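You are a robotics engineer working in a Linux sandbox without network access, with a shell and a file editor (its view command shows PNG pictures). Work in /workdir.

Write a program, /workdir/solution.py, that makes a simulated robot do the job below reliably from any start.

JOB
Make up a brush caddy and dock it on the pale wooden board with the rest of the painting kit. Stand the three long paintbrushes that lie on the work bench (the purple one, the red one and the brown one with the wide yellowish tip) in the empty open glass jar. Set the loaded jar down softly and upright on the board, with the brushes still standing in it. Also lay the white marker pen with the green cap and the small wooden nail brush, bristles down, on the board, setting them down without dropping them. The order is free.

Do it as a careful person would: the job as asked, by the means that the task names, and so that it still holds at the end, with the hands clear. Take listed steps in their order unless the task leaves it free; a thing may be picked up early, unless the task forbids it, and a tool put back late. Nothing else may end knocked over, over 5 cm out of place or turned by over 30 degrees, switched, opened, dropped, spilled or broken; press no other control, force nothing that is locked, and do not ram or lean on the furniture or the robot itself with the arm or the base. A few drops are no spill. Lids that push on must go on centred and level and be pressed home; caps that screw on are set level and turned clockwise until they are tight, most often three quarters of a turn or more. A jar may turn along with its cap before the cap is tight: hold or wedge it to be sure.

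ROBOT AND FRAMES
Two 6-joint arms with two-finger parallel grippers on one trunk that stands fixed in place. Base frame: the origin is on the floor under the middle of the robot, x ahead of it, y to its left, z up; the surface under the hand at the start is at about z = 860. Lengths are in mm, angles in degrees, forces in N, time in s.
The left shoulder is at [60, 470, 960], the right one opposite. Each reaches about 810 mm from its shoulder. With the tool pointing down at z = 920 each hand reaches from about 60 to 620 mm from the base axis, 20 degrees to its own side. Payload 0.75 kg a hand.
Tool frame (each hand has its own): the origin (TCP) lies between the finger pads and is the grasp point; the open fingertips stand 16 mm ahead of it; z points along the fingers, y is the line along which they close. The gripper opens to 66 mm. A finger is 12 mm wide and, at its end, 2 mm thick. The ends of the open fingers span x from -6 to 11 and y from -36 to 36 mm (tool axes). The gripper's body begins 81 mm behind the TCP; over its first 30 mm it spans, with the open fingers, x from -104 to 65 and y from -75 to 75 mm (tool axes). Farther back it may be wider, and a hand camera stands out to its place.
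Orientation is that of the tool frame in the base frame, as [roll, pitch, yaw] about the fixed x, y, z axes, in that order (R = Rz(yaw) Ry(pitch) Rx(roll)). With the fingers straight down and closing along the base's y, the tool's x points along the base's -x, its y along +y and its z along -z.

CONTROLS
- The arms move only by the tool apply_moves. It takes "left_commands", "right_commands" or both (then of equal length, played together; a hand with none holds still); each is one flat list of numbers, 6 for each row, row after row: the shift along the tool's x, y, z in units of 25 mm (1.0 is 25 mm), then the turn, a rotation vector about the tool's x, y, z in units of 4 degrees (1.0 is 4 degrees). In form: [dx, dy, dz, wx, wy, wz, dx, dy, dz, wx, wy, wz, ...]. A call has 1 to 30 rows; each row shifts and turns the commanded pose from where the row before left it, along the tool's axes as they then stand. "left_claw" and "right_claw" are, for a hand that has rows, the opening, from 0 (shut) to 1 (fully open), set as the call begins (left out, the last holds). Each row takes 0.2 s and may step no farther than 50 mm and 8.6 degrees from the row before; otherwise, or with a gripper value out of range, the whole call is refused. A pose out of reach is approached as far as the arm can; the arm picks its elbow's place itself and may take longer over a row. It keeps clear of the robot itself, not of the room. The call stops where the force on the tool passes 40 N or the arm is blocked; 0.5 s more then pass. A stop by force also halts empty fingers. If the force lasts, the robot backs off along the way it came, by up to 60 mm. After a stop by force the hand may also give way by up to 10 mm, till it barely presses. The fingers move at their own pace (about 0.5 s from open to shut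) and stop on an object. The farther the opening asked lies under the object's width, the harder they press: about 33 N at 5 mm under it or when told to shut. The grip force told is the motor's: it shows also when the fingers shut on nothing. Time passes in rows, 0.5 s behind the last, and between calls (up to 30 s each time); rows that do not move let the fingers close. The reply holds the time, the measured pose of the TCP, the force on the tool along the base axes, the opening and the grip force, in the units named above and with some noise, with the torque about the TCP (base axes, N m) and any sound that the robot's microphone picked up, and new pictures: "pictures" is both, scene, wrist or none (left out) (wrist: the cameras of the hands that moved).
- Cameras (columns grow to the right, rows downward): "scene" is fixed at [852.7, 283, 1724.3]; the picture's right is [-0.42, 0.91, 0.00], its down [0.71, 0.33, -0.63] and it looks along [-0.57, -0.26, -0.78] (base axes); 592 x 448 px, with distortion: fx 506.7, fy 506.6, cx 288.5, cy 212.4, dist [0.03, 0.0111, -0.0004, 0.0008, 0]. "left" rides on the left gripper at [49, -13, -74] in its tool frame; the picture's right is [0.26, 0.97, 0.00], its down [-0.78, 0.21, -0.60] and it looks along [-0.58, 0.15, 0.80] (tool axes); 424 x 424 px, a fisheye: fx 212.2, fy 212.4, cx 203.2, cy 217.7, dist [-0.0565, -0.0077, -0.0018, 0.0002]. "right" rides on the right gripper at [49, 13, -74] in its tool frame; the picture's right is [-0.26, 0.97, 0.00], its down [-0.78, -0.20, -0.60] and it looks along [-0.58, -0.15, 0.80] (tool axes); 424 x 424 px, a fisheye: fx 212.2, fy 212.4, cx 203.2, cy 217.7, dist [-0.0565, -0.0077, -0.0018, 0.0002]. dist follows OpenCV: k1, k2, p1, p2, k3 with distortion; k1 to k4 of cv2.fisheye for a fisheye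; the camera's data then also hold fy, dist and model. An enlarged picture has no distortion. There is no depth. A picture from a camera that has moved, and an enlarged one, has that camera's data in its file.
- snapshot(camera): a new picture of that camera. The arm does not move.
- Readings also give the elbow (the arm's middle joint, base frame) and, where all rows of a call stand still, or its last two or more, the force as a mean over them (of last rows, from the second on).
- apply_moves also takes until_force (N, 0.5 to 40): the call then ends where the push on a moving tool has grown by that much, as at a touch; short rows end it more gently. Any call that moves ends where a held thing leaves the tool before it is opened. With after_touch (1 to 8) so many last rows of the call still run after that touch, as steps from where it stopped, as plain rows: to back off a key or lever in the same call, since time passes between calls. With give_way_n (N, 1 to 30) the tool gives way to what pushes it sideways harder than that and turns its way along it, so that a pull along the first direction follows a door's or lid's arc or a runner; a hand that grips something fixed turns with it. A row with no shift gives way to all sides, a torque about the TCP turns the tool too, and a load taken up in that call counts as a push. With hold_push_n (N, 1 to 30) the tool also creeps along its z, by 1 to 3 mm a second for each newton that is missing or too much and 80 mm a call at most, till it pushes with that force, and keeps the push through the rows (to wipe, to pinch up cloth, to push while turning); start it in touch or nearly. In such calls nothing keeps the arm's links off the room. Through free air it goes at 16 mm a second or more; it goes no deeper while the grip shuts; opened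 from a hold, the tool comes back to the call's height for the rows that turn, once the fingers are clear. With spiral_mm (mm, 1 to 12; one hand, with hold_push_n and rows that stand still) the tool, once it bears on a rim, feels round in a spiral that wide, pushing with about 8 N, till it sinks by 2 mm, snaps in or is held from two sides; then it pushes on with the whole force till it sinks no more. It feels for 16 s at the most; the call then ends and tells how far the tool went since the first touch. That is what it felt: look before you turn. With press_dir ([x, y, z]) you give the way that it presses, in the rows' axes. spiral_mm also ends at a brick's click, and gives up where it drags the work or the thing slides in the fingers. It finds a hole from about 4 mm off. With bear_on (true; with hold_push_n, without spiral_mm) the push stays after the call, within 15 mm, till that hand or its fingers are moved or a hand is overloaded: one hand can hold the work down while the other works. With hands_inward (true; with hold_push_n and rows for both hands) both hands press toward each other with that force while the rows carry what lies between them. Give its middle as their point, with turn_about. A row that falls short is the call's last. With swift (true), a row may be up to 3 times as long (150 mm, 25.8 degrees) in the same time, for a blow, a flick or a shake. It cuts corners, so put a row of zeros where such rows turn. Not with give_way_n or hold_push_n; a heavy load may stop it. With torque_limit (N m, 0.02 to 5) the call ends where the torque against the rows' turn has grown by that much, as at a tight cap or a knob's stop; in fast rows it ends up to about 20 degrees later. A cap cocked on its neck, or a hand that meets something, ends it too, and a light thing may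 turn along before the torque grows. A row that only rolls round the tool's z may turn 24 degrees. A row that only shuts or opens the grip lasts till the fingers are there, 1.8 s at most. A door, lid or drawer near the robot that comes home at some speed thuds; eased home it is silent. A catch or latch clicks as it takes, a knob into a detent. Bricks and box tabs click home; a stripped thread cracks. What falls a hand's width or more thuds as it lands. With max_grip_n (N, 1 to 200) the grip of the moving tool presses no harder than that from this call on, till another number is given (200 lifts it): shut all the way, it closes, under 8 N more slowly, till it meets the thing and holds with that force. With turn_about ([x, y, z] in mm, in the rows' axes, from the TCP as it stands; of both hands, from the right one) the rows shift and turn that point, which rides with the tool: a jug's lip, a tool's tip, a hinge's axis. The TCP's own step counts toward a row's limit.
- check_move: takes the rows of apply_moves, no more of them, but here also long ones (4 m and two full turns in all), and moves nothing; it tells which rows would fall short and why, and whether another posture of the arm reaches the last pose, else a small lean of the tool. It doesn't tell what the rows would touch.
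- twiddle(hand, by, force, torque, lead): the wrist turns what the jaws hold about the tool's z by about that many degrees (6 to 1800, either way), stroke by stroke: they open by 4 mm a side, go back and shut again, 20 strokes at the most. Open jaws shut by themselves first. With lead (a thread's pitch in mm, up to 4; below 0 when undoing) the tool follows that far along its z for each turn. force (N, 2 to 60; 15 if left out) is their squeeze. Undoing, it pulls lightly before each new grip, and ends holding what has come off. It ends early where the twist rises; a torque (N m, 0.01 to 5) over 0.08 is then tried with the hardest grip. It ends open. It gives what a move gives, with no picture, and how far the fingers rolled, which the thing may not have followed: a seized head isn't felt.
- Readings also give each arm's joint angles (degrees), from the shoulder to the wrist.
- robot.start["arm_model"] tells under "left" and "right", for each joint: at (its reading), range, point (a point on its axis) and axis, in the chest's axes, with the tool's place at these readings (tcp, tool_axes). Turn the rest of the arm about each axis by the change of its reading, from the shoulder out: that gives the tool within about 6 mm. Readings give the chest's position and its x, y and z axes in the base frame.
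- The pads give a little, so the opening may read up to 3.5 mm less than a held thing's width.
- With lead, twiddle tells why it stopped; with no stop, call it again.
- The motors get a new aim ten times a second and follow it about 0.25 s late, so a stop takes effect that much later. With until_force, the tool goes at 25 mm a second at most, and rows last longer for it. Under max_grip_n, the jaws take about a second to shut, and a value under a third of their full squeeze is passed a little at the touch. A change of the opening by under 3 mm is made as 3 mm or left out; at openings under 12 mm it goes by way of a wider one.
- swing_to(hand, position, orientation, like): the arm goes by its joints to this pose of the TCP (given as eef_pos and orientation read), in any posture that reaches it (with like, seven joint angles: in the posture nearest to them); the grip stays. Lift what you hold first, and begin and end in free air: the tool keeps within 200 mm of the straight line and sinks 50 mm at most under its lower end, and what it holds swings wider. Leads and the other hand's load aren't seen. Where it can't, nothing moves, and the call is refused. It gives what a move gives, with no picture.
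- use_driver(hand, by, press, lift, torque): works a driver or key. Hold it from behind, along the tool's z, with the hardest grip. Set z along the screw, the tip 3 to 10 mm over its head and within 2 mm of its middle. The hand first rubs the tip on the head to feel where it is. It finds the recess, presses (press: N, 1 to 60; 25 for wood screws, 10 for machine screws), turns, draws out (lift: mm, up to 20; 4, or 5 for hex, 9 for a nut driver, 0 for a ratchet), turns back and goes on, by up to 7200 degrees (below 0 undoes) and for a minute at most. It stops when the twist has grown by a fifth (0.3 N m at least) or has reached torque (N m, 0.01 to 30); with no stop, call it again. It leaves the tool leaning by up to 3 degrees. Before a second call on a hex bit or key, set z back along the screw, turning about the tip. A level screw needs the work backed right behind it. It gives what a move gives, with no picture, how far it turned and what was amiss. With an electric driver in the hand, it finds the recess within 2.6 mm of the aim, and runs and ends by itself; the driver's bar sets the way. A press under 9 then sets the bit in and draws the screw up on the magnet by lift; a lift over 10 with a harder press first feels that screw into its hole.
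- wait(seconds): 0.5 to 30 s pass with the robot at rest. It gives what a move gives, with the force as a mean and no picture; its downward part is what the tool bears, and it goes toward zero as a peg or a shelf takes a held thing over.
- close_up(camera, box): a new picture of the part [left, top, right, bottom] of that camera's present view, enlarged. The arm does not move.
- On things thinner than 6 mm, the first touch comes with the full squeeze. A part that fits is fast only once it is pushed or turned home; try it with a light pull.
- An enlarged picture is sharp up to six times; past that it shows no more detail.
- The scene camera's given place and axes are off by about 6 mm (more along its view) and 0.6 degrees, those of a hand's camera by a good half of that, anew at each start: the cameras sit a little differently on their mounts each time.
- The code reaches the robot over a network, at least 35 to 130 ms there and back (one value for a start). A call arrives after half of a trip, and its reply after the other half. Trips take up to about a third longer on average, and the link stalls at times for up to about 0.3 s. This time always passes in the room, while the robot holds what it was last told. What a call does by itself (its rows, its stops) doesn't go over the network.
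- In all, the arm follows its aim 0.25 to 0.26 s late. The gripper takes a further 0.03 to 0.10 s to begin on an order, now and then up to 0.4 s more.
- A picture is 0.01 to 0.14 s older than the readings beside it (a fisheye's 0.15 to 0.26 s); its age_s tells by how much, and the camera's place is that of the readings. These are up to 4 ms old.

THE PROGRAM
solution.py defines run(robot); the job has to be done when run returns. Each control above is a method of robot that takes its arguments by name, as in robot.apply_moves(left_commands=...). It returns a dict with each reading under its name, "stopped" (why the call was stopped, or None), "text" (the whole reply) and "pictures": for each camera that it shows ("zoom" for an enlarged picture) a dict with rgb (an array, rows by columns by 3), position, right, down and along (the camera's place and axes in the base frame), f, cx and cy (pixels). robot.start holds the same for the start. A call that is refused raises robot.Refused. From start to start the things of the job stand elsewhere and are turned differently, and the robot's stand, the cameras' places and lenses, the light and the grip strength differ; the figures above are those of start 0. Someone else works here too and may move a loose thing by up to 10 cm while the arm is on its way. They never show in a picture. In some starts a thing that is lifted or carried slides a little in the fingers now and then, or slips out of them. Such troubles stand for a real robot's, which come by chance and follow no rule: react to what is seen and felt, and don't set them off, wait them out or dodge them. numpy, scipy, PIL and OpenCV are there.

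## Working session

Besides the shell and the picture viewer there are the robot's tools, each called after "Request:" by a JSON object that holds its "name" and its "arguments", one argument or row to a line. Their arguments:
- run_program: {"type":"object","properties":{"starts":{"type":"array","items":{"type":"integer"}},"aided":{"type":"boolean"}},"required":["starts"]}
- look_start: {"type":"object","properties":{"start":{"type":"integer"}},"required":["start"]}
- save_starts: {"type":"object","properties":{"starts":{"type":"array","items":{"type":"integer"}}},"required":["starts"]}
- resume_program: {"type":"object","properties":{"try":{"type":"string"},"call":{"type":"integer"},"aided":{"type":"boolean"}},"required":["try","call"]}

Start 0 reads:
t: 0.0
left_eef_pos: [315.3, 275.6, 1133.1]
left_orientation: [179.6, -0.4, -180.0]
left_force: [1.1, 0.2, 0.6]
left_moment: [0.02, 0.07, -0.02]
left_finger_gap: 65.9
left_grasp_force: 0.0
left_joint angles: [37.3, -5.5, 0.0, 82.3, 0.0, 103.8, 37.2]
left_elbow: [83.9, 451.1, 1264.1]
right_eef_pos: [300.4, -470.4, 1158.5]
right_orientation: [-179.9, -0.4, 179.8]
right_force: [0.5, -0.2, 1.0]
right_moment: [-0.01, -0.05, 0.0]
right_finger_gap: 65.9
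right_grasp_force: 0.1
right_joint angles: [0.0, -19.2, 0.0, 90.7, -0.1, 108.9, 0.1]
right_elbow: [17.1, -470.0, 1263.0]
chest position: [-0.0, 0.0, 960.1]
chest axes: [[1.0, 0.0, 0.0], [0.0, 1.0, 0.0], [0.0, 0.0, 1.0]]
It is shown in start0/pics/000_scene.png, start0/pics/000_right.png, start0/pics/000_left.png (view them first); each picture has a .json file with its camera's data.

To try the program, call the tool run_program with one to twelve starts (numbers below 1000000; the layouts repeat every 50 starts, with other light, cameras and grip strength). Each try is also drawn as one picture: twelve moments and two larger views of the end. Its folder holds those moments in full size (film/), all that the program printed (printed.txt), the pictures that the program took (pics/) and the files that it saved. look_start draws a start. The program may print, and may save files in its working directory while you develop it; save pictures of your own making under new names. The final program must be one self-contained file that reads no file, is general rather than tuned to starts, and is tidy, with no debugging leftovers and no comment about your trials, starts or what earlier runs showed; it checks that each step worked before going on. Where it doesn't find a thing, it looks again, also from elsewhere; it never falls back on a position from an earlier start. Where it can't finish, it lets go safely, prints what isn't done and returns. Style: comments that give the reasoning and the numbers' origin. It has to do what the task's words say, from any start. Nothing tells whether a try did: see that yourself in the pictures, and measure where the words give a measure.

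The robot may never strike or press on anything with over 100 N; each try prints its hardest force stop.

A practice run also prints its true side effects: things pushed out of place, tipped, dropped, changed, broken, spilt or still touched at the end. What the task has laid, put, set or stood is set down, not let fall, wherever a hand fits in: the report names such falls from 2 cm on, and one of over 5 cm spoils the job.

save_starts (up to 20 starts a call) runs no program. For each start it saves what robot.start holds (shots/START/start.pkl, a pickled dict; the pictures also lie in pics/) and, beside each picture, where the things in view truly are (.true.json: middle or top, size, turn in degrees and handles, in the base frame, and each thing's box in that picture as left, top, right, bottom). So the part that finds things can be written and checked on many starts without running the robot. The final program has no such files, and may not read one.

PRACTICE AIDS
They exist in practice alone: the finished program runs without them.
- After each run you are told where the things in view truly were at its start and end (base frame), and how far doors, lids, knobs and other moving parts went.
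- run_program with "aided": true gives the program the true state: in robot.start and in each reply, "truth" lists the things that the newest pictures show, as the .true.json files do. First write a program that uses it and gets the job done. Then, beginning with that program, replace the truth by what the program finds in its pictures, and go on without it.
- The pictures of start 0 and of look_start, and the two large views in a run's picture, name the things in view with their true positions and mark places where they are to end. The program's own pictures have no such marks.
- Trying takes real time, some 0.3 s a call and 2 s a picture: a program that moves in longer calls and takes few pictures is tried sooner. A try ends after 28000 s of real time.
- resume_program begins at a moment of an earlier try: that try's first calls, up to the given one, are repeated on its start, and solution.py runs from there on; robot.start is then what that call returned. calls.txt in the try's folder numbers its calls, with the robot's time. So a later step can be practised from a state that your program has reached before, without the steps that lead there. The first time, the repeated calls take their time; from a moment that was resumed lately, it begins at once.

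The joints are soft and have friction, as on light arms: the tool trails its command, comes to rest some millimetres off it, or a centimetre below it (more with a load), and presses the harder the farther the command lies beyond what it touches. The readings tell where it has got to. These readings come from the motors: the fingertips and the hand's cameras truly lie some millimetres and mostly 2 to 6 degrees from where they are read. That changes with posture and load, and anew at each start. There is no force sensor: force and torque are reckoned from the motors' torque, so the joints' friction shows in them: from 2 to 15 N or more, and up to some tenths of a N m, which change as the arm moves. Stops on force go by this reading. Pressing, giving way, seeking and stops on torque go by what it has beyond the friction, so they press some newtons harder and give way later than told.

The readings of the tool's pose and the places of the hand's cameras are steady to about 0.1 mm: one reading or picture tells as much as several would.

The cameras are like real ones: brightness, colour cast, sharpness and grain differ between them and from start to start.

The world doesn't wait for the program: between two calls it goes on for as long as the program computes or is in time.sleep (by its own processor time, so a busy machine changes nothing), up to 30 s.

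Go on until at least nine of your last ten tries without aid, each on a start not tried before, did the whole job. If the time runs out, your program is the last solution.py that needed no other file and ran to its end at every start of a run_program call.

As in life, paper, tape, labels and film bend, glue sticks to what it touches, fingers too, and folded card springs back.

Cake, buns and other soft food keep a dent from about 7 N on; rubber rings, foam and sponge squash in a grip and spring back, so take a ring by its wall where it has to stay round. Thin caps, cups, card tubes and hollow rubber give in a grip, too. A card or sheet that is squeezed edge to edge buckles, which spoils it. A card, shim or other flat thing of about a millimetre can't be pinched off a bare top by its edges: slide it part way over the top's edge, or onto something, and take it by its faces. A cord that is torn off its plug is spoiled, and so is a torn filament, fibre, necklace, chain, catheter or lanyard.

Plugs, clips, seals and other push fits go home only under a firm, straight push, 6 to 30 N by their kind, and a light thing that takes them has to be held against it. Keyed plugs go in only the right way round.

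```bash
cd /workdir; ls -laR . | head -50; cat start0/pics/*.json; nproc; free -g; python3 -c "import cv2, scipy, numpy, PIL; print(cv2.__version__, scipy.__version__, numpy.__version__, PIL.__version__)"; pip list 2>/dev/null
```

```text
.:
total 16
drwxr-xr-x  4 agent agent 4096 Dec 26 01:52 .
drwxr-xr-x 22 root  root  4096 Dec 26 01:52 ..
drwxr-xr-x  2 agent agent 4096 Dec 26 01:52 pics
drwxr-xr-x  3 agent agent 4096 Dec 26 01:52 start0

./pics:
total 8
drwxr-xr-x 2 agent agent 4096 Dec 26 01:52 .
drwxr-xr-x 4 agent agent 4096 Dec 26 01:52 ..

./start0:
total 12
drwxr-xr-x 3 agent agent 4096 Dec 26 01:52 .
drwxr-xr-x 4 agent agent 4096 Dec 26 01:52 ..
drwxr-xr-x 2 agent agent 4096 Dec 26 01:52 pics

./start0/pics:
total 992
drwxr-xr-x 2 agent agent   4096 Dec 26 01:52 .
drwxr-xr-x 3 agent agent   4096 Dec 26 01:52 ..
-rw-r--r-- 1 agent agent    271 Jan  1  1970 000_left.json
-rw-r--r-- 1 agent agent 272297 Jan  1  1970 000_left.png
-rw-r--r-- 1 agent agent    276 Jan  1  1970 000_right.json
-rw-r--r-- 1 agent agent 282315 Jan  1  1970 000_right.png
-rw-r--r-- 1 agent agent    270 Jan  1  1970 000_scene.json
-rw-r--r-- 1 agent agent 437205 Jan  1  1970 000_scene.png
{"position": [267.5, 262.7, 1206.2], "right": [-0.2574, 0.9663, 0.008], "down": [0.7791, 0.2027, 0.5932], "along": [0.5716, 0.159, -0.805], "f": 212.2, "cx": 203.2, "cy": 217.7, "fy": 212.4, "dist": [-0.0565, -0.0077, -0.0018, 0.0002], "model": "fisheye", "age_s": 0.222}{"position": [252.2, -457.5, 1233.4], "right": [0.2574, 0.9663, -0.0032], "down": [0.7792, -0.2056, 0.5921], "along": [0.5714, -0.1549, -0.806], "f": 212.2, "cx": 203.2, "cy": 217.7, "fy": 212.4, "dist": [-0.0565, -0.0077, -0.0018, 0.0002], "model": "fisheye", "age_s": 0.216}{"position": [852.7, 283.0, 1724.3], "right": [-0.4211, 0.907, 0.0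], "down": [0.7064, 0.328, -0.6272], "along": [-0.5689, -0.2641, -0.7789], "f": 506.7, "cx": 288.5, "cy": 212.4, "fy": 506.6, "dist": [0.03, 0.0111, -0.0004, 0.0008, 0], "model": "radial", "age_s": 0.034}2
               total        used        free      shared  buff/cache   available
Mem:               3           0           3           0           0           3
Swap:              0           0           0
4.12.0 1.16.1 2.3.5 12.3.0
```

View /workdir/start0/pics/000_scene.png

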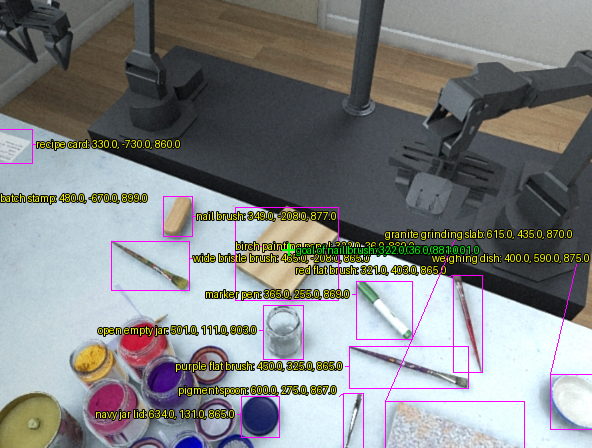

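View /workdir/start0/pics/000_right.png

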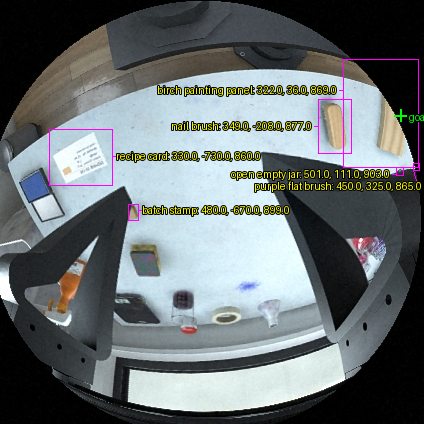

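View /workdir/start0/pics/000_left.png

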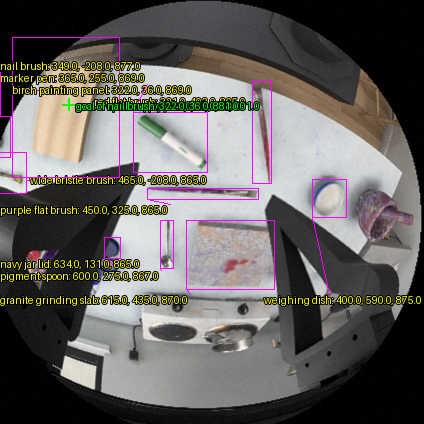

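Request:
{"name": "save_starts", "arguments": {
  "starts": [0,1,2,3,4,5,6,7,8,9,10,11,12,13,14,15,16,17,18,19]
}}

```text
shots/0: start.pkl, pics/000_scene.true.json, pics/000_right.true.json, pics/000_left.true.json
shots/1: start.pkl, pics/000_scene.true.json, pics/000_right.true.json, pics/000_left.true.json
shots/2: start.pkl, pics/000_scene.true.json, pics/000_right.true.json, pics/000_left.true.json
shots/3: start.pkl, pics/000_scene.true.json, pics/000_right.true.json, pics/000_left.true.json
shots/4: start.pkl, pics/000_scene.true.json, pics/000_right.true.json, pics/000_left.true.json
shots/5: start.pkl, pics/000_scene.true.json, pics/000_right.true.json, pics/000_left.true.json
shots/6: start.pkl, pics/000_scene.true.json, pics/000_right.true.json, pics/000_left.true.json
shots/7: start.pkl, pics/000_scene.true.json, pics/000_right.true.json, pics/000_left.true.json
shots/8: start.pkl, pics/000_scene.true.json, pics/000_right.true.json, pics/000_left.true.json
shots/9: start.pkl, pics/000_scene.true.json, pics/000_right.true.json, pics/000_left.true.json
shots/10: start.pkl, pics/000_scene.true.json, pics/000_right.true.json, pics/000_left.true.json
shots/11: start.pkl, pics/000_scene.true.json, pics/000_right.true.json, pics/000_left.true.json
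shots/12: start.pkl, pics/000_scene.true.json, pics/000_right.true.json, pics/000_left.true.json
shots/13: start.pkl, pics/000_scene.true.json, pics/000_right.true.json, pics/000_left.true.json
shots/14: start.pkl, pics/000_scene.true.json, pics/000_right.true.json, pics/000_left.true.json
shots/15: start.pkl, pics/000_scene.true.json, pics/000_right.true.json, pics/000_left.true.json
shots/16: start.pkl, pics/000_scene.true.json, pics/000_right.true.json, pics/000_left.true.json
shots/17: start.pkl, pics/000_scene.true.json, pics/000_right.true.json, pics/000_left.true.json
shots/18: start.pkl, pics/000_scene.true.json, pics/000_right.true.json, pics/000_left.true.json
shots/19: start.pkl, pics/000_scene.true.json, pics/000_right.true.json, pics/000_left.true.json
```

```bash
cd /workdir; ls -R shots/0; cat shots/0/pics/000_scene.true.json; echo; python3 -c "
import pickle
d=pickle.load(open('shots/0/start.pkl','rb'))
for k,v in d.items():
    if k=='pictures':
        for c,p in v.items(): print(c,{kk:(vv if kk!='rgb' else vv.shape) for kk,vv in p.items()})
    else: print(k,':',v)
"
```

```text
shots/0:
pics
start.pkl

shots/0/pics:
000_left.json
000_left.png
000_left.true.json
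000_right.json
000_right.png
000_right.true.json
000_scene.json
000_scene.png
000_scene.true.json
{"time_s": 0.0, "things": [{"name": "purple flat brush", "centre": [450.0, 325.0, 865.0], "size": [206.0, 16.0, 10.0], "yaw": 97.0, "tilt": 1, "foot_top_z": [859.0, 871.0], "box": [349, 346, 468, 388]}, {"name": "open empty jar", "centre": [501.0, 111.0, 903.0], "size": [67.0, 67.0, 86.0], "yaw": -76.0, "tilt": 0, "foot_top_z": [860.0, 946.0], "box": [263, 305, 303, 359]}, {"name": "red flat brush", "centre": [321.0, 403.0, 865.0], "size": [194.0, 14.0, 9.0], "yaw": -155.0, "tilt": 0, "foot_top_z": [860.0, 870.0], "box": [453, 275, 482, 372]}, {"name": "wide bristle brush", "centre": [465.0, -208.0, 865.0], "size": [199.0, 22.0, 10.0], "yaw": 83.0, "tilt": 0, "foot_top_z": [859.0, 871.0], "box": [111, 241, 189, 290]}, {"name": "birch painting panel", "centre": [322.0, 36.0, 869.0], "size": [180.0, 130.0, 18.0], "yaw": -10.0, "tilt": 0, "foot_top_z": [860.0, 878.0], "box": [235, 207, 338, 300]}, {"name": "marker pen", "centre": [365.0, 255.0, 869.0], "size": [135.0, 20.0, 18.0], "yaw": -119.0, "tilt": 0, "foot_top_z": [860.0, 878.0], "box": [356, 281, 412, 339]}, {"name": "nail brush", "centre": [349.0, -208.0, 877.0], "size": [95.0, 36.0, 34.0], "yaw": 12.0, "tilt": 0, "foot_top_z": [860.0, 894.0], "box": [163, 196, 192, 236]}, {"name": "batch stamp", "centre": [480.0, -670.0, 899.0], "size": [62.0, 32.0, 78.0], "yaw": -90.0, "tilt": 0, "foot_top_z": [860.0, 938.0], "handles": [[480.0, -670.0, 921.0]], "box": [-23, 189, -16, 202]}, {"name": "recipe card", "centre": [330.0, -730.0, 860.0], "corners": [[372.0, -791.0, 860.0], [363.0, -664.0, 860.0], [288.0, -669.0, 860.0], [297.0, -796.0, 860.0]], "top_z": 860.0, "own_corners": [[288.0, -669.0, 860.0], [297.0, -796.0, 860.0],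 [372.0, -791.0, 860.0], [363.0, -664.0, 860.0]], "lies_open": 1.0, "box": [-24, 129, 32, 163]}, {"name": "pigment spoon", "centre": [600.0, 275.0, 867.0], "size": [140.0, 29.0, 14.0], "yaw": 5.0, "tilt": 0, "foot_top_z": [860.0, 874.0], "handles": [[581.0, 273.0, 867.0]], "box": [343, 393, 363, 449]}, {"name": "weighing dish", "centre": [400.0, 590.0, 875.0], "size": [85.0, 83.0, 30.0], "yaw": -90.0, "tilt": 0, "foot_top_z": [860.0, 890.0], "box": [550, 374, 603, 429]}, {"name": "granite grinding slab", "centre": [615.0, 435.0, 870.0], "size": [200.0, 200.0, 20.0], "yaw": -87.0, "tilt": 0, "foot_top_z": [860.0, 880.0], "box": [385, 401, 524, 451]}, {"name": "navy jar lid", "centre": [634.0, 131.0, 865.0], "size": [64.0, 63.0, 10.0], "yaw": -90.0, "tilt": 0, "foot_top_z": [860.0, 870.0], "box": [241, 396, 279, 437]}]}
stopped : None
text : t: 0.0
left_eef_pos: [315.3, 275.6, 1133.1]
left_orientation: [179.6, -0.4, -180.0]
left_force: [1.1, 0.2, 0.6]
left_moment: [0.02, 0.07, -0.02]
left_finger_gap: 65.9
left_grasp_force: 0.0
left_joint angles: [37.3, -5.5, 0.0, 82.3, 0.0, 103.8, 37.2]
left_elbow: [83.9, 451.1, 1264.1]
right_eef_pos: [300.4, -470.4, 1158.5]
right_orientation: [-179.9, -0.4, 179.8]
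right_force: [0.5, -0.2, 1.0]
right_moment: [-0.01, -0.05, 0.0]
right_finger_gap: 65.9
right_grasp_force: 0.1
right_joint angles: [0.0, -19.2, 0.0, 90.7, -0.1, 108.9, 0.1]
right_elbow: [17.1, -470.0, 1263.0]
chest position: [-0.0, 0.0, 960.1]
chest axes: [[1.0, 0.0, 0.0], [0.0, 1.0, 0.0], [0.0, 0.0, 1.0]]
t : 0.0
left_eef_pos : [315.3, 275.6, 1133.1]
left_orientation : [179.6, -0.4, -180.0]
left_force : [1.1, 0.2, 0.6]
left_moment : [0.02, 0.07, -0.02]
left_finger_gap : 65.9
left_grasp_force : 0.0
left_joint angles : [37.3, -5.5, 0.0, 82.3, 0.0, 103.8, 37.2]
left_elbow : [83.9, 451.1, 1264.1]
right_eef_pos : [300.4, -470.4, 1158.5]
right_orientation : [-179.9, -0.4, 179.8]
right_force : [0.5, -0.2, 1.0]
right_moment : [-0.01, -0.05, 0.0]
right_finger_gap : 65.9
right_grasp_force : 0.1
right_joint angles : [0.0, -19.2, 0.0, 90.7, -0.1, 108.9, 0.1]
right_elbow : [17.1, -470.0, 1263.0]
chest position : [-0.0, 0.0, 960.1]
chest axes : [[1.0, 0.0, 0.0], [0.0, 1.0, 0.0], [0.0, 0.0, 1.0]]
scene {'position': array([ 852.7,  283. , 1724.3]), 'right': array([-0.4211,  0.907 ,  0.    ]), 'down': array([ 0.7064,  0.328 , -0.6272]), 'along': array([-0.5689, -0.2641, -0.7789]), 'f': 506.7, 'cx': 288.5, 'cy': 212.4, 'fy': 506.6, 'dist': array([ 0.03  ,  0.0111, -0.0004,  0.0008,  0.    ]), 'model': 'radial', 'age_s': 0.034, 'rgb': (448, 592, 3)}
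right {'position': array([ 252.2, -457.5, 1233.4]), 'right': array([ 0.2574,  0.9663, -0.0032]), 'down': array([ 0.7792, -0.2056,  0.5921]), 'along': array([ 0.5714, -0.1549, -0.806 ]), 'f': 212.2, 'cx': 203.2, 'cy': 217.7, 'fy': 212.4, 'dist': array([-0.0565, -0.0077, -0.0018,  0.0002]), 'model': 'fisheye', 'age_s': 0.216, 'rgb': (424, 424, 3)}
left {'position': array([ 267.5,  262.7, 1206.2]), 'right': array([-0.2574,  0.9663,  0.008 ]), 'down': array([0.7791, 0.2027, 0.5932]), 'along': array([ 0.5716,  0.159 , -0.805 ]), 'f': 212.2, 'cx': 203.2, 'cy': 217.7, 'fy': 212.4, 'dist': array([-0.0565, -0.0077, -0.0018,  0.0002]), 'model': 'fisheye', 'age_s': 0.222, 'rgb': (424, 424, 3)}
arm_model : {'left': {'at': [37.3, -5.49, 0.0, 82.3, -0.05, 103.75, 37.24], 'range': [[-175.0, 175.0], [-104.0, 70.0], [0.0, 0.0], [2.0, 178.0], [-175.0, 175.0], [-105.0, 126.0], [-175.0, 175.0]], 'point': [[60.0, 470.0, -48.0], [60.0, 470.0, 0.0], [60.0, 470.0, 0.0], [84.3, 451.5, 304.3], [239.2, 333.5, 350.0], [316.7, 274.5, 372.8], [315.9, 275.2, 268.0]], 'axis': [[0.0, 0.0, -1.0], [0.606, 0.7955, 0.0], [0.0, 0.0, 0.0], [0.606, 0.7955, 0.0], [-0.7745, 0.59, -0.2282], [0.6058, 0.7956, 0.0008], [0.0073, -0.0065, 1.0]], 'slides': [False, False, False, False, False, False, False], 'tcp': [315.3, 275.8, 173.0], 'tool_axes': [[-1.0, 0.0001, 0.0065], [0.0001, 1.0, 0.0065], [-0.0065, 0.0065, -1.0]]}, 'right': {'at': [0.04, -19.25, 0.0, 90.73, -0.11, 108.94, 0.13], 'range': [[-175.0, 175.0], [-104.0, 70.0], [0.0, 0.0], [2.0, 178.0], [-175.0, 175.0], [-105.0, 126.0], [-175.0, 175.0]], 'point': [[60.0, -470.0, -48.1], [60.0, -470.0, 0.0], [60.0, -470.0, 0.0], [17.3, -470.0, 302.9], [207.0, -469.9, 366.4], [301.8, -469.8, 398.1], [301.0, -470.0, 293.4]], 'axis': [[0.0, 0.0, 1.0], [-0.0007, 1.0, 0.0],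 [0.0, 0.0, 0.0], [-0.0007, 1.0, 0.0], [0.9482, 0.0007, 0.3176], [-0.0001, 1.0, -0.0018], [-0.0074, -0.0018, -1.0]], 'slides': [False, False, False, False, False, False, False], 'tcp': [300.4, -470.2, 198.4], 'tool_axes': [[-1.0, 0.0029, 0.0066], [0.0029, 1.0, -0.0018], [-0.0066, -0.0018, -1.0]]}}
```

Request:
{"name": "save_starts", "arguments": {
  "starts": [20,21,22,23,24,25,26,27,28,29,30,31,32,33,34,35,36,37,38,39]
}}

```text
shots/20: start.pkl, pics/000_scene.true.json, pics/000_right.true.json, pics/000_left.true.json
shots/21: start.pkl, pics/000_scene.true.json, pics/000_right.true.json, pics/000_left.true.json
shots/22: start.pkl, pics/000_scene.true.json, pics/000_right.true.json, pics/000_left.true.json
shots/23: start.pkl, pics/000_scene.true.json, pics/000_right.true.json, pics/000_left.true.json
shots/24: start.pkl, pics/000_scene.true.json, pics/000_right.true.json, pics/000_left.true.json
shots/25: start.pkl, pics/000_scene.true.json, pics/000_right.true.json, pics/000_left.true.json
shots/26: start.pkl, pics/000_scene.true.json, pics/000_right.true.json, pics/000_left.true.json
shots/27: start.pkl, pics/000_scene.true.json, pics/000_right.true.json, pics/000_left.true.json
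shots/28: start.pkl, pics/000_scene.true.json, pics/000_right.true.json, pics/000_left.true.json
shots/29: start.pkl, pics/000_scene.true.json, pics/000_right.true.json, pics/000_left.true.json
shots/30: start.pkl, pics/000_scene.true.json, pics/000_right.true.json, pics/000_left.true.json
shots/31: start.pkl, pics/000_scene.true.json, pics/000_right.true.json, pics/000_left.true.json
shots/32: start.pkl, pics/000_scene.true.json, pics/000_right.true.json, pics/000_left.true.json
shots/33: start.pkl, pics/000_scene.true.json, pics/000_right.true.json, pics/000_left.true.json
shots/34: start.pkl, pics/000_scene.true.json, pics/000_right.true.json, pics/000_left.true.json
shots/35: start.pkl, pics/000_scene.true.json, pics/000_right.true.json, pics/000_left.true.json
shots/36: start.pkl, pics/000_scene.true.json, pics/000_right.true.json, pics/000_left.true.json
shots/37: start.pkl, pics/000_scene.true.json, pics/000_right.true.json, pics/000_left.true.json
shots/38: start.pkl, pics/000_scene.true.json, pics/000_right.true.json, pics/000_left.true.json
shots/39: start.pkl, pics/000_scene.true.json, pics/000_right.true.json, pics/000_left.true.json
```

```bash
cd /workdir; mkdir -p dev view; cat > dev/sheet.py <<'E'
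import pickle,sys,numpy as np,cv2
def load(s): return pickle.load(open(f'/workdir/shots/{s}/start.pkl','rb'))
if __name__=='__main__':
    ss=[int(a) for a in sys.argv[3:]]
    ims=[]
    for s in ss:
        im=load(s)['pictures'][sys.argv[2]]['rgb'][:,:,::-1].copy()
        cv2.putText(im,str(s),(5,20),0,0.7,(0,255,255),2); ims.append(im)
    while len(ims)%3: ims.append(ims[0]*0)
    cv2.imwrite(sys.argv[1],np.vstack([np.hstack(ims[i:i+3]) for i in range(0,len(ims),3)]))
E
python3 dev/sheet.py view/a.png scene 0 1 2 3 4 5 6 7 8; python3 dev/sheet.py view/b.png scene 9 10 11 12 13 14 15 16 17
python3 - <<'E'
import json,pickle
names=['open empty jar','birch painting panel','purple flat brush','red flat brush','wide bristle brush','marker pen','nail brush']
for s in range(40):
    T={}
    for c in ['scene','left','right']:
        for t in json.load(open(f'shots/{s}/pics/000_{c}.true.json'))['things']: T.setdefault(t['name'],t)
    d=pickle.load(open(f'shots/{s}/start.pkl','rb'))
    print(s,' | '.join(('%4d %4d %4d'%(T[n]['centre'][0],T[n]['centre'][1],T[n]['yaw']) if n in T else '     None     ') for n in names), T['birch painting panel']['foot_top_z'], d['pictures']['scene']['position'])
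E
```

```text
0  501  111  -76 |  322   36  -10 |  450  325   97 |  321  403 -155 |  465 -208   83 |  365  255 -119 |  349 -208   12 [860.0, 878.0] [ 852.7  283.  1724.3]
1  540  -60  -56 |  378   19    0 |  452  245   85 |  382  264   86 |  463 -273   92 |  332  220  -82 |  341 -208 -148 [860.0, 878.0] [ 787.5  604.3 1448. ]
2  430  -33  177 |  283  -49 -104 |  390  170  -90 |  314  240  107 |  446 -183   90 |  259   87 -172 |  311 -335  175 [860.0, 878.0] [ 848.4    8.6 1594.8]
3  506   41 -176 |  315  -20  103 |  428  297  -73 |  344  257   94 |  469 -331   96 |  271  175  -71 |  323 -244 -139 [860.0, 878.0] [ 953.   169.2 1649.5]
4  496   39  179 |  340  -10  -90 |  426  198 -104 |  350  220  -90 |  336 -213 -172 |  313  236  -93 |  289 -352  -58 [860.0, 878.0] [ 835.9  194.3 1646.6]
5  493  -35  -17 |  319  -84  -66 |  434  170  -92 |  393  224   86 |  469 -391  109 |  259  166   82 |  287 -304   51 [860.0, 878.0] [ 789.5  119.8 1785.4]
6  447  108 -108 |  298   34  -80 |  428  353   95 |  350  270  -90 |  466 -112  -63 |  302  226 -100 |  326 -177  -24 [860.0, 878.0] [ 812.1  540.5 1600.5]
7  514   -2   85 |  358    9   86 |  521  160   78 |  398  319   90 |  445 -138  169 |  317  269 -101 |  412 -268  146 [860.0, 878.0] [ 933.2  125.3 1614.7]
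8  526   65 -174 |  367   24  -74 |  490  270  -90 |  365  351  170 |  501 -113   85 |  353  222  -98 |  461 -264   19 [860.0, 878.0] [ 859.6 -104.2 1674.9]
9  504   48  158 |  296   36   82 |  440  270  -90 |  370  285   69 |  344 -113  -10 |  261  283  -98 |  299 -241   78 [860.0, 878.0] [ 795.3  550.7 1495.7]
10  498  -40 -166 |  341  -89   88 |  467  246  -91 |  269  285  104 |  477 -313   97 |  394  226 -102 |  277 -244   10 [860.0, 878.0] [ 980.6 -386.8 1501.6]
11  538  -27   66 |  364 -118  -99 |  488  199   77 |  394  253   96 |  536 -219   92 |  321  215  -67 |  343 -347  142 [860.0, 878.0] [ 852.6  148.3 1683.3]
12  502   77 -171 |  359  -13  -85 |  473  258  -90 |  365  315   75 |  476 -179   91 |  291  263  -94 |  355 -179  157 [860.0, 878.0] [ 680.9  478.2 1688.3]
13  552   59  -39 |  421   34   94 |  590  203    5 |  425  397  155 |  495 -194  -74 |  308  286   88 |  384 -244   22 [860.0, 878.0] [ 827.3 -478.6 1558.9]
14  531   97  -40 |  324  -35 -103 |  431  308  120 |  350  220  -90 |  496 -259 -100 |  290  229  -72 |  343 -224   94 [860.0, 878.0] [ 715.1  596.2 1601.5]
15  542  -42 -130 |  396  -22   92 |  539  157   80 |  476  249  -98 |  555 -323  -86 |  331  194 -103 |  398 -221   13 [860.0, 878.0] [ 916.7 -508.4 1568.6]
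16  474   17  165 |  297   55  100 |  465  391  -85 |  348  323  -63 |  356 -148    0 |  269  347   89 |  299 -199  179 [860.0, 878.0] [ 837.9 -318.6 1566.5]
17  565  146   93 |  352   18  -90 |  464  356  -84 |  419  185 -176 |  507  -86  -95 |  307  322  103 |  375 -326 -145 [860.0, 878.0] [ 890.7  600.2 1497.6]
18  526   18  -40 |  341  -95 -141 |  432  239  -90 |  352  273   77 |  439 -319  -93 |  325  110  -27 |  299 -278  -77 [860.0, 878.0] [ 969.   730.9 1761.9]
19  452  -59 -167 |  256  -48  -73 |  385  185  121 |  298  207   93 |  416 -301   77 |  229  199  109 |  307 -359 -167 [860.0, 878.0] [ 650.4  549.9 1532. ]
20  548  -59   22 |  392  -86   90 |  481  146  -83 |  434  188   89 |  441 -309   13 |  335  200  139 |  333 -389   21 [860.0, 878.0] [1008.8   71.2 1526.2]
21  467  -24  -92 |  314  -16   87 |  440  220  -90 |  320  314   17 |  491 -353  104 |  320  127   20 |  346 -343   29 [860.0, 878.0] [1001.   -41.3 1634.8]
22  442  -33  154 |  285  -69   86 |  377  280   76 |  300  170  -90 |  403 -381   71 |  251  113   72 |  304 -264   80 [860.0, 878.0] [ 778.9  322.6 1712.6]
23  417  -44 -107 |  262   -6  -68 |  412  310  -80 |  308  248   68 |  410 -304   90 |  218  184  -93 |  352 -304  -92 [860.0, 878.0] [ 985.6  -16.5 1542.2]
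24  428  -32  152 |  265  -89    2 |  401  180  -76 |  305  198   83 |  349 -321  100 |  218  197  -87 |  246 -245  -90 [860.0, 878.0] [ 576.8  372.2 1685.1]
25  574  124  129 |  385  -52   56 |  490  220  -90 |  430  193  -88 |  515 -322   71 |  369  159  -98 |  335 -240 -125 [860.0, 878.0] [ 654.6 -650.  1619.4]
26  462   48    7 |  340  -10  -90 |  433  254  -92 |  377  224 -100 |  482 -119   90 |  254  290   89 |  278 -315   83 [860.0, 878.0] [ 634.1  562.1 1570.6]
27  547   68  178 |  368  -49 -161 |  440  170  -90 |  349  207   70 |  446 -286   94 |  277  135   88 |  304 -202  177 [860.0, 878.0] [ 737.2  467.4 1558.3]
28  485    3  174 |  303  -50  -99 |  329  196   84 |  399  176   90 |  398 -298  106 |  285  218   89 |  282 -381  105 [860.0, 878.0] [ 886.8  -91.6 1619.1]
29  504    9   -9 |  339 -159  -96 |  421  227  -66 |  350  120  -90 |  466 -374 -108 |  289  111  116 |  366 -326   92 [860.0, 878.0] [ 747.5 -625.8 1611.1]
30  414   36  116 |  278   -1  -93 |  418  233  -88 |  309  324  -68 |  427 -178   70 |  202  275   95 |  316 -198  175 [860.0, 878.0] [ 848.6 -359.5 1504.2]
31  504   -5  111 |  352   -3   -1 |  408  200  -87 |  344  274  -96 |  420 -334 -115 |  279  298 -107 |  276 -163  133 [860.0, 878.0] [1079.5  -57.  1477.5]
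32  453   13    2 |  340  -10  -90 |  443  206   92 |  377  225 -109 |  423 -318 -177 |  292  263  -87 |  301 -221 -104 [860.0, 878.0] [ 818.   348.4 1636.7]
33  490   59  -28 |  317    7   83 |  475  176    4 |  391  366  -18 |  392 -194    5 |  355  254  -19 |  367 -327   44 [860.0, 878.0] [ 994.1 -109.9 1624.4]
34  447   91  109 |  276   94    0 |  418  302   94 |  331  271  -83 |  402  -42 -159 |  271  300  -79 |  344 -167   62 [860.0, 878.0] [ 647.7 -445.6 1769.5]
35  478   48 -124 |  323  -76   81 |  439  334  100 |  388  358   92 |  440 -220  -90 |  269  197  118 |  281 -281    5 [860.0, 878.0] [1033.8 -132.9 1472. ]
36  524  123  -38 |  369   53 -102 |  472  332   69 |  302  365  -88 |  402 -156   13 |  361  247   90 |  346 -248  -27 [860.0, 878.0] [ 630.6  741.8 1498.2]
37  504  -49  -30 |  360  -58  101 |  493  197  -91 |  425  187  104 |  455 -286  -90 |  320  171   97 |  341 -340  -85 [860.0, 878.0] [ 862.  -294.4 1638.2]
38  404   -5   87 |  389 -123  177 |  352  211  -88 |  395  161   86 |  371 -297  -57 |  258  134  -85 |  230 -281  119 [860.0, 878.0] [ 601.1  426.6 1676.4]
39  539  127  -40 |  309  -10 -180 |  453  378  -97 |  354  242  -84 |  480 -256   88 |  251  201   95 |  301 -199  179 [860.0, 878.0] [ 925.1  193.9 1702.8]
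```

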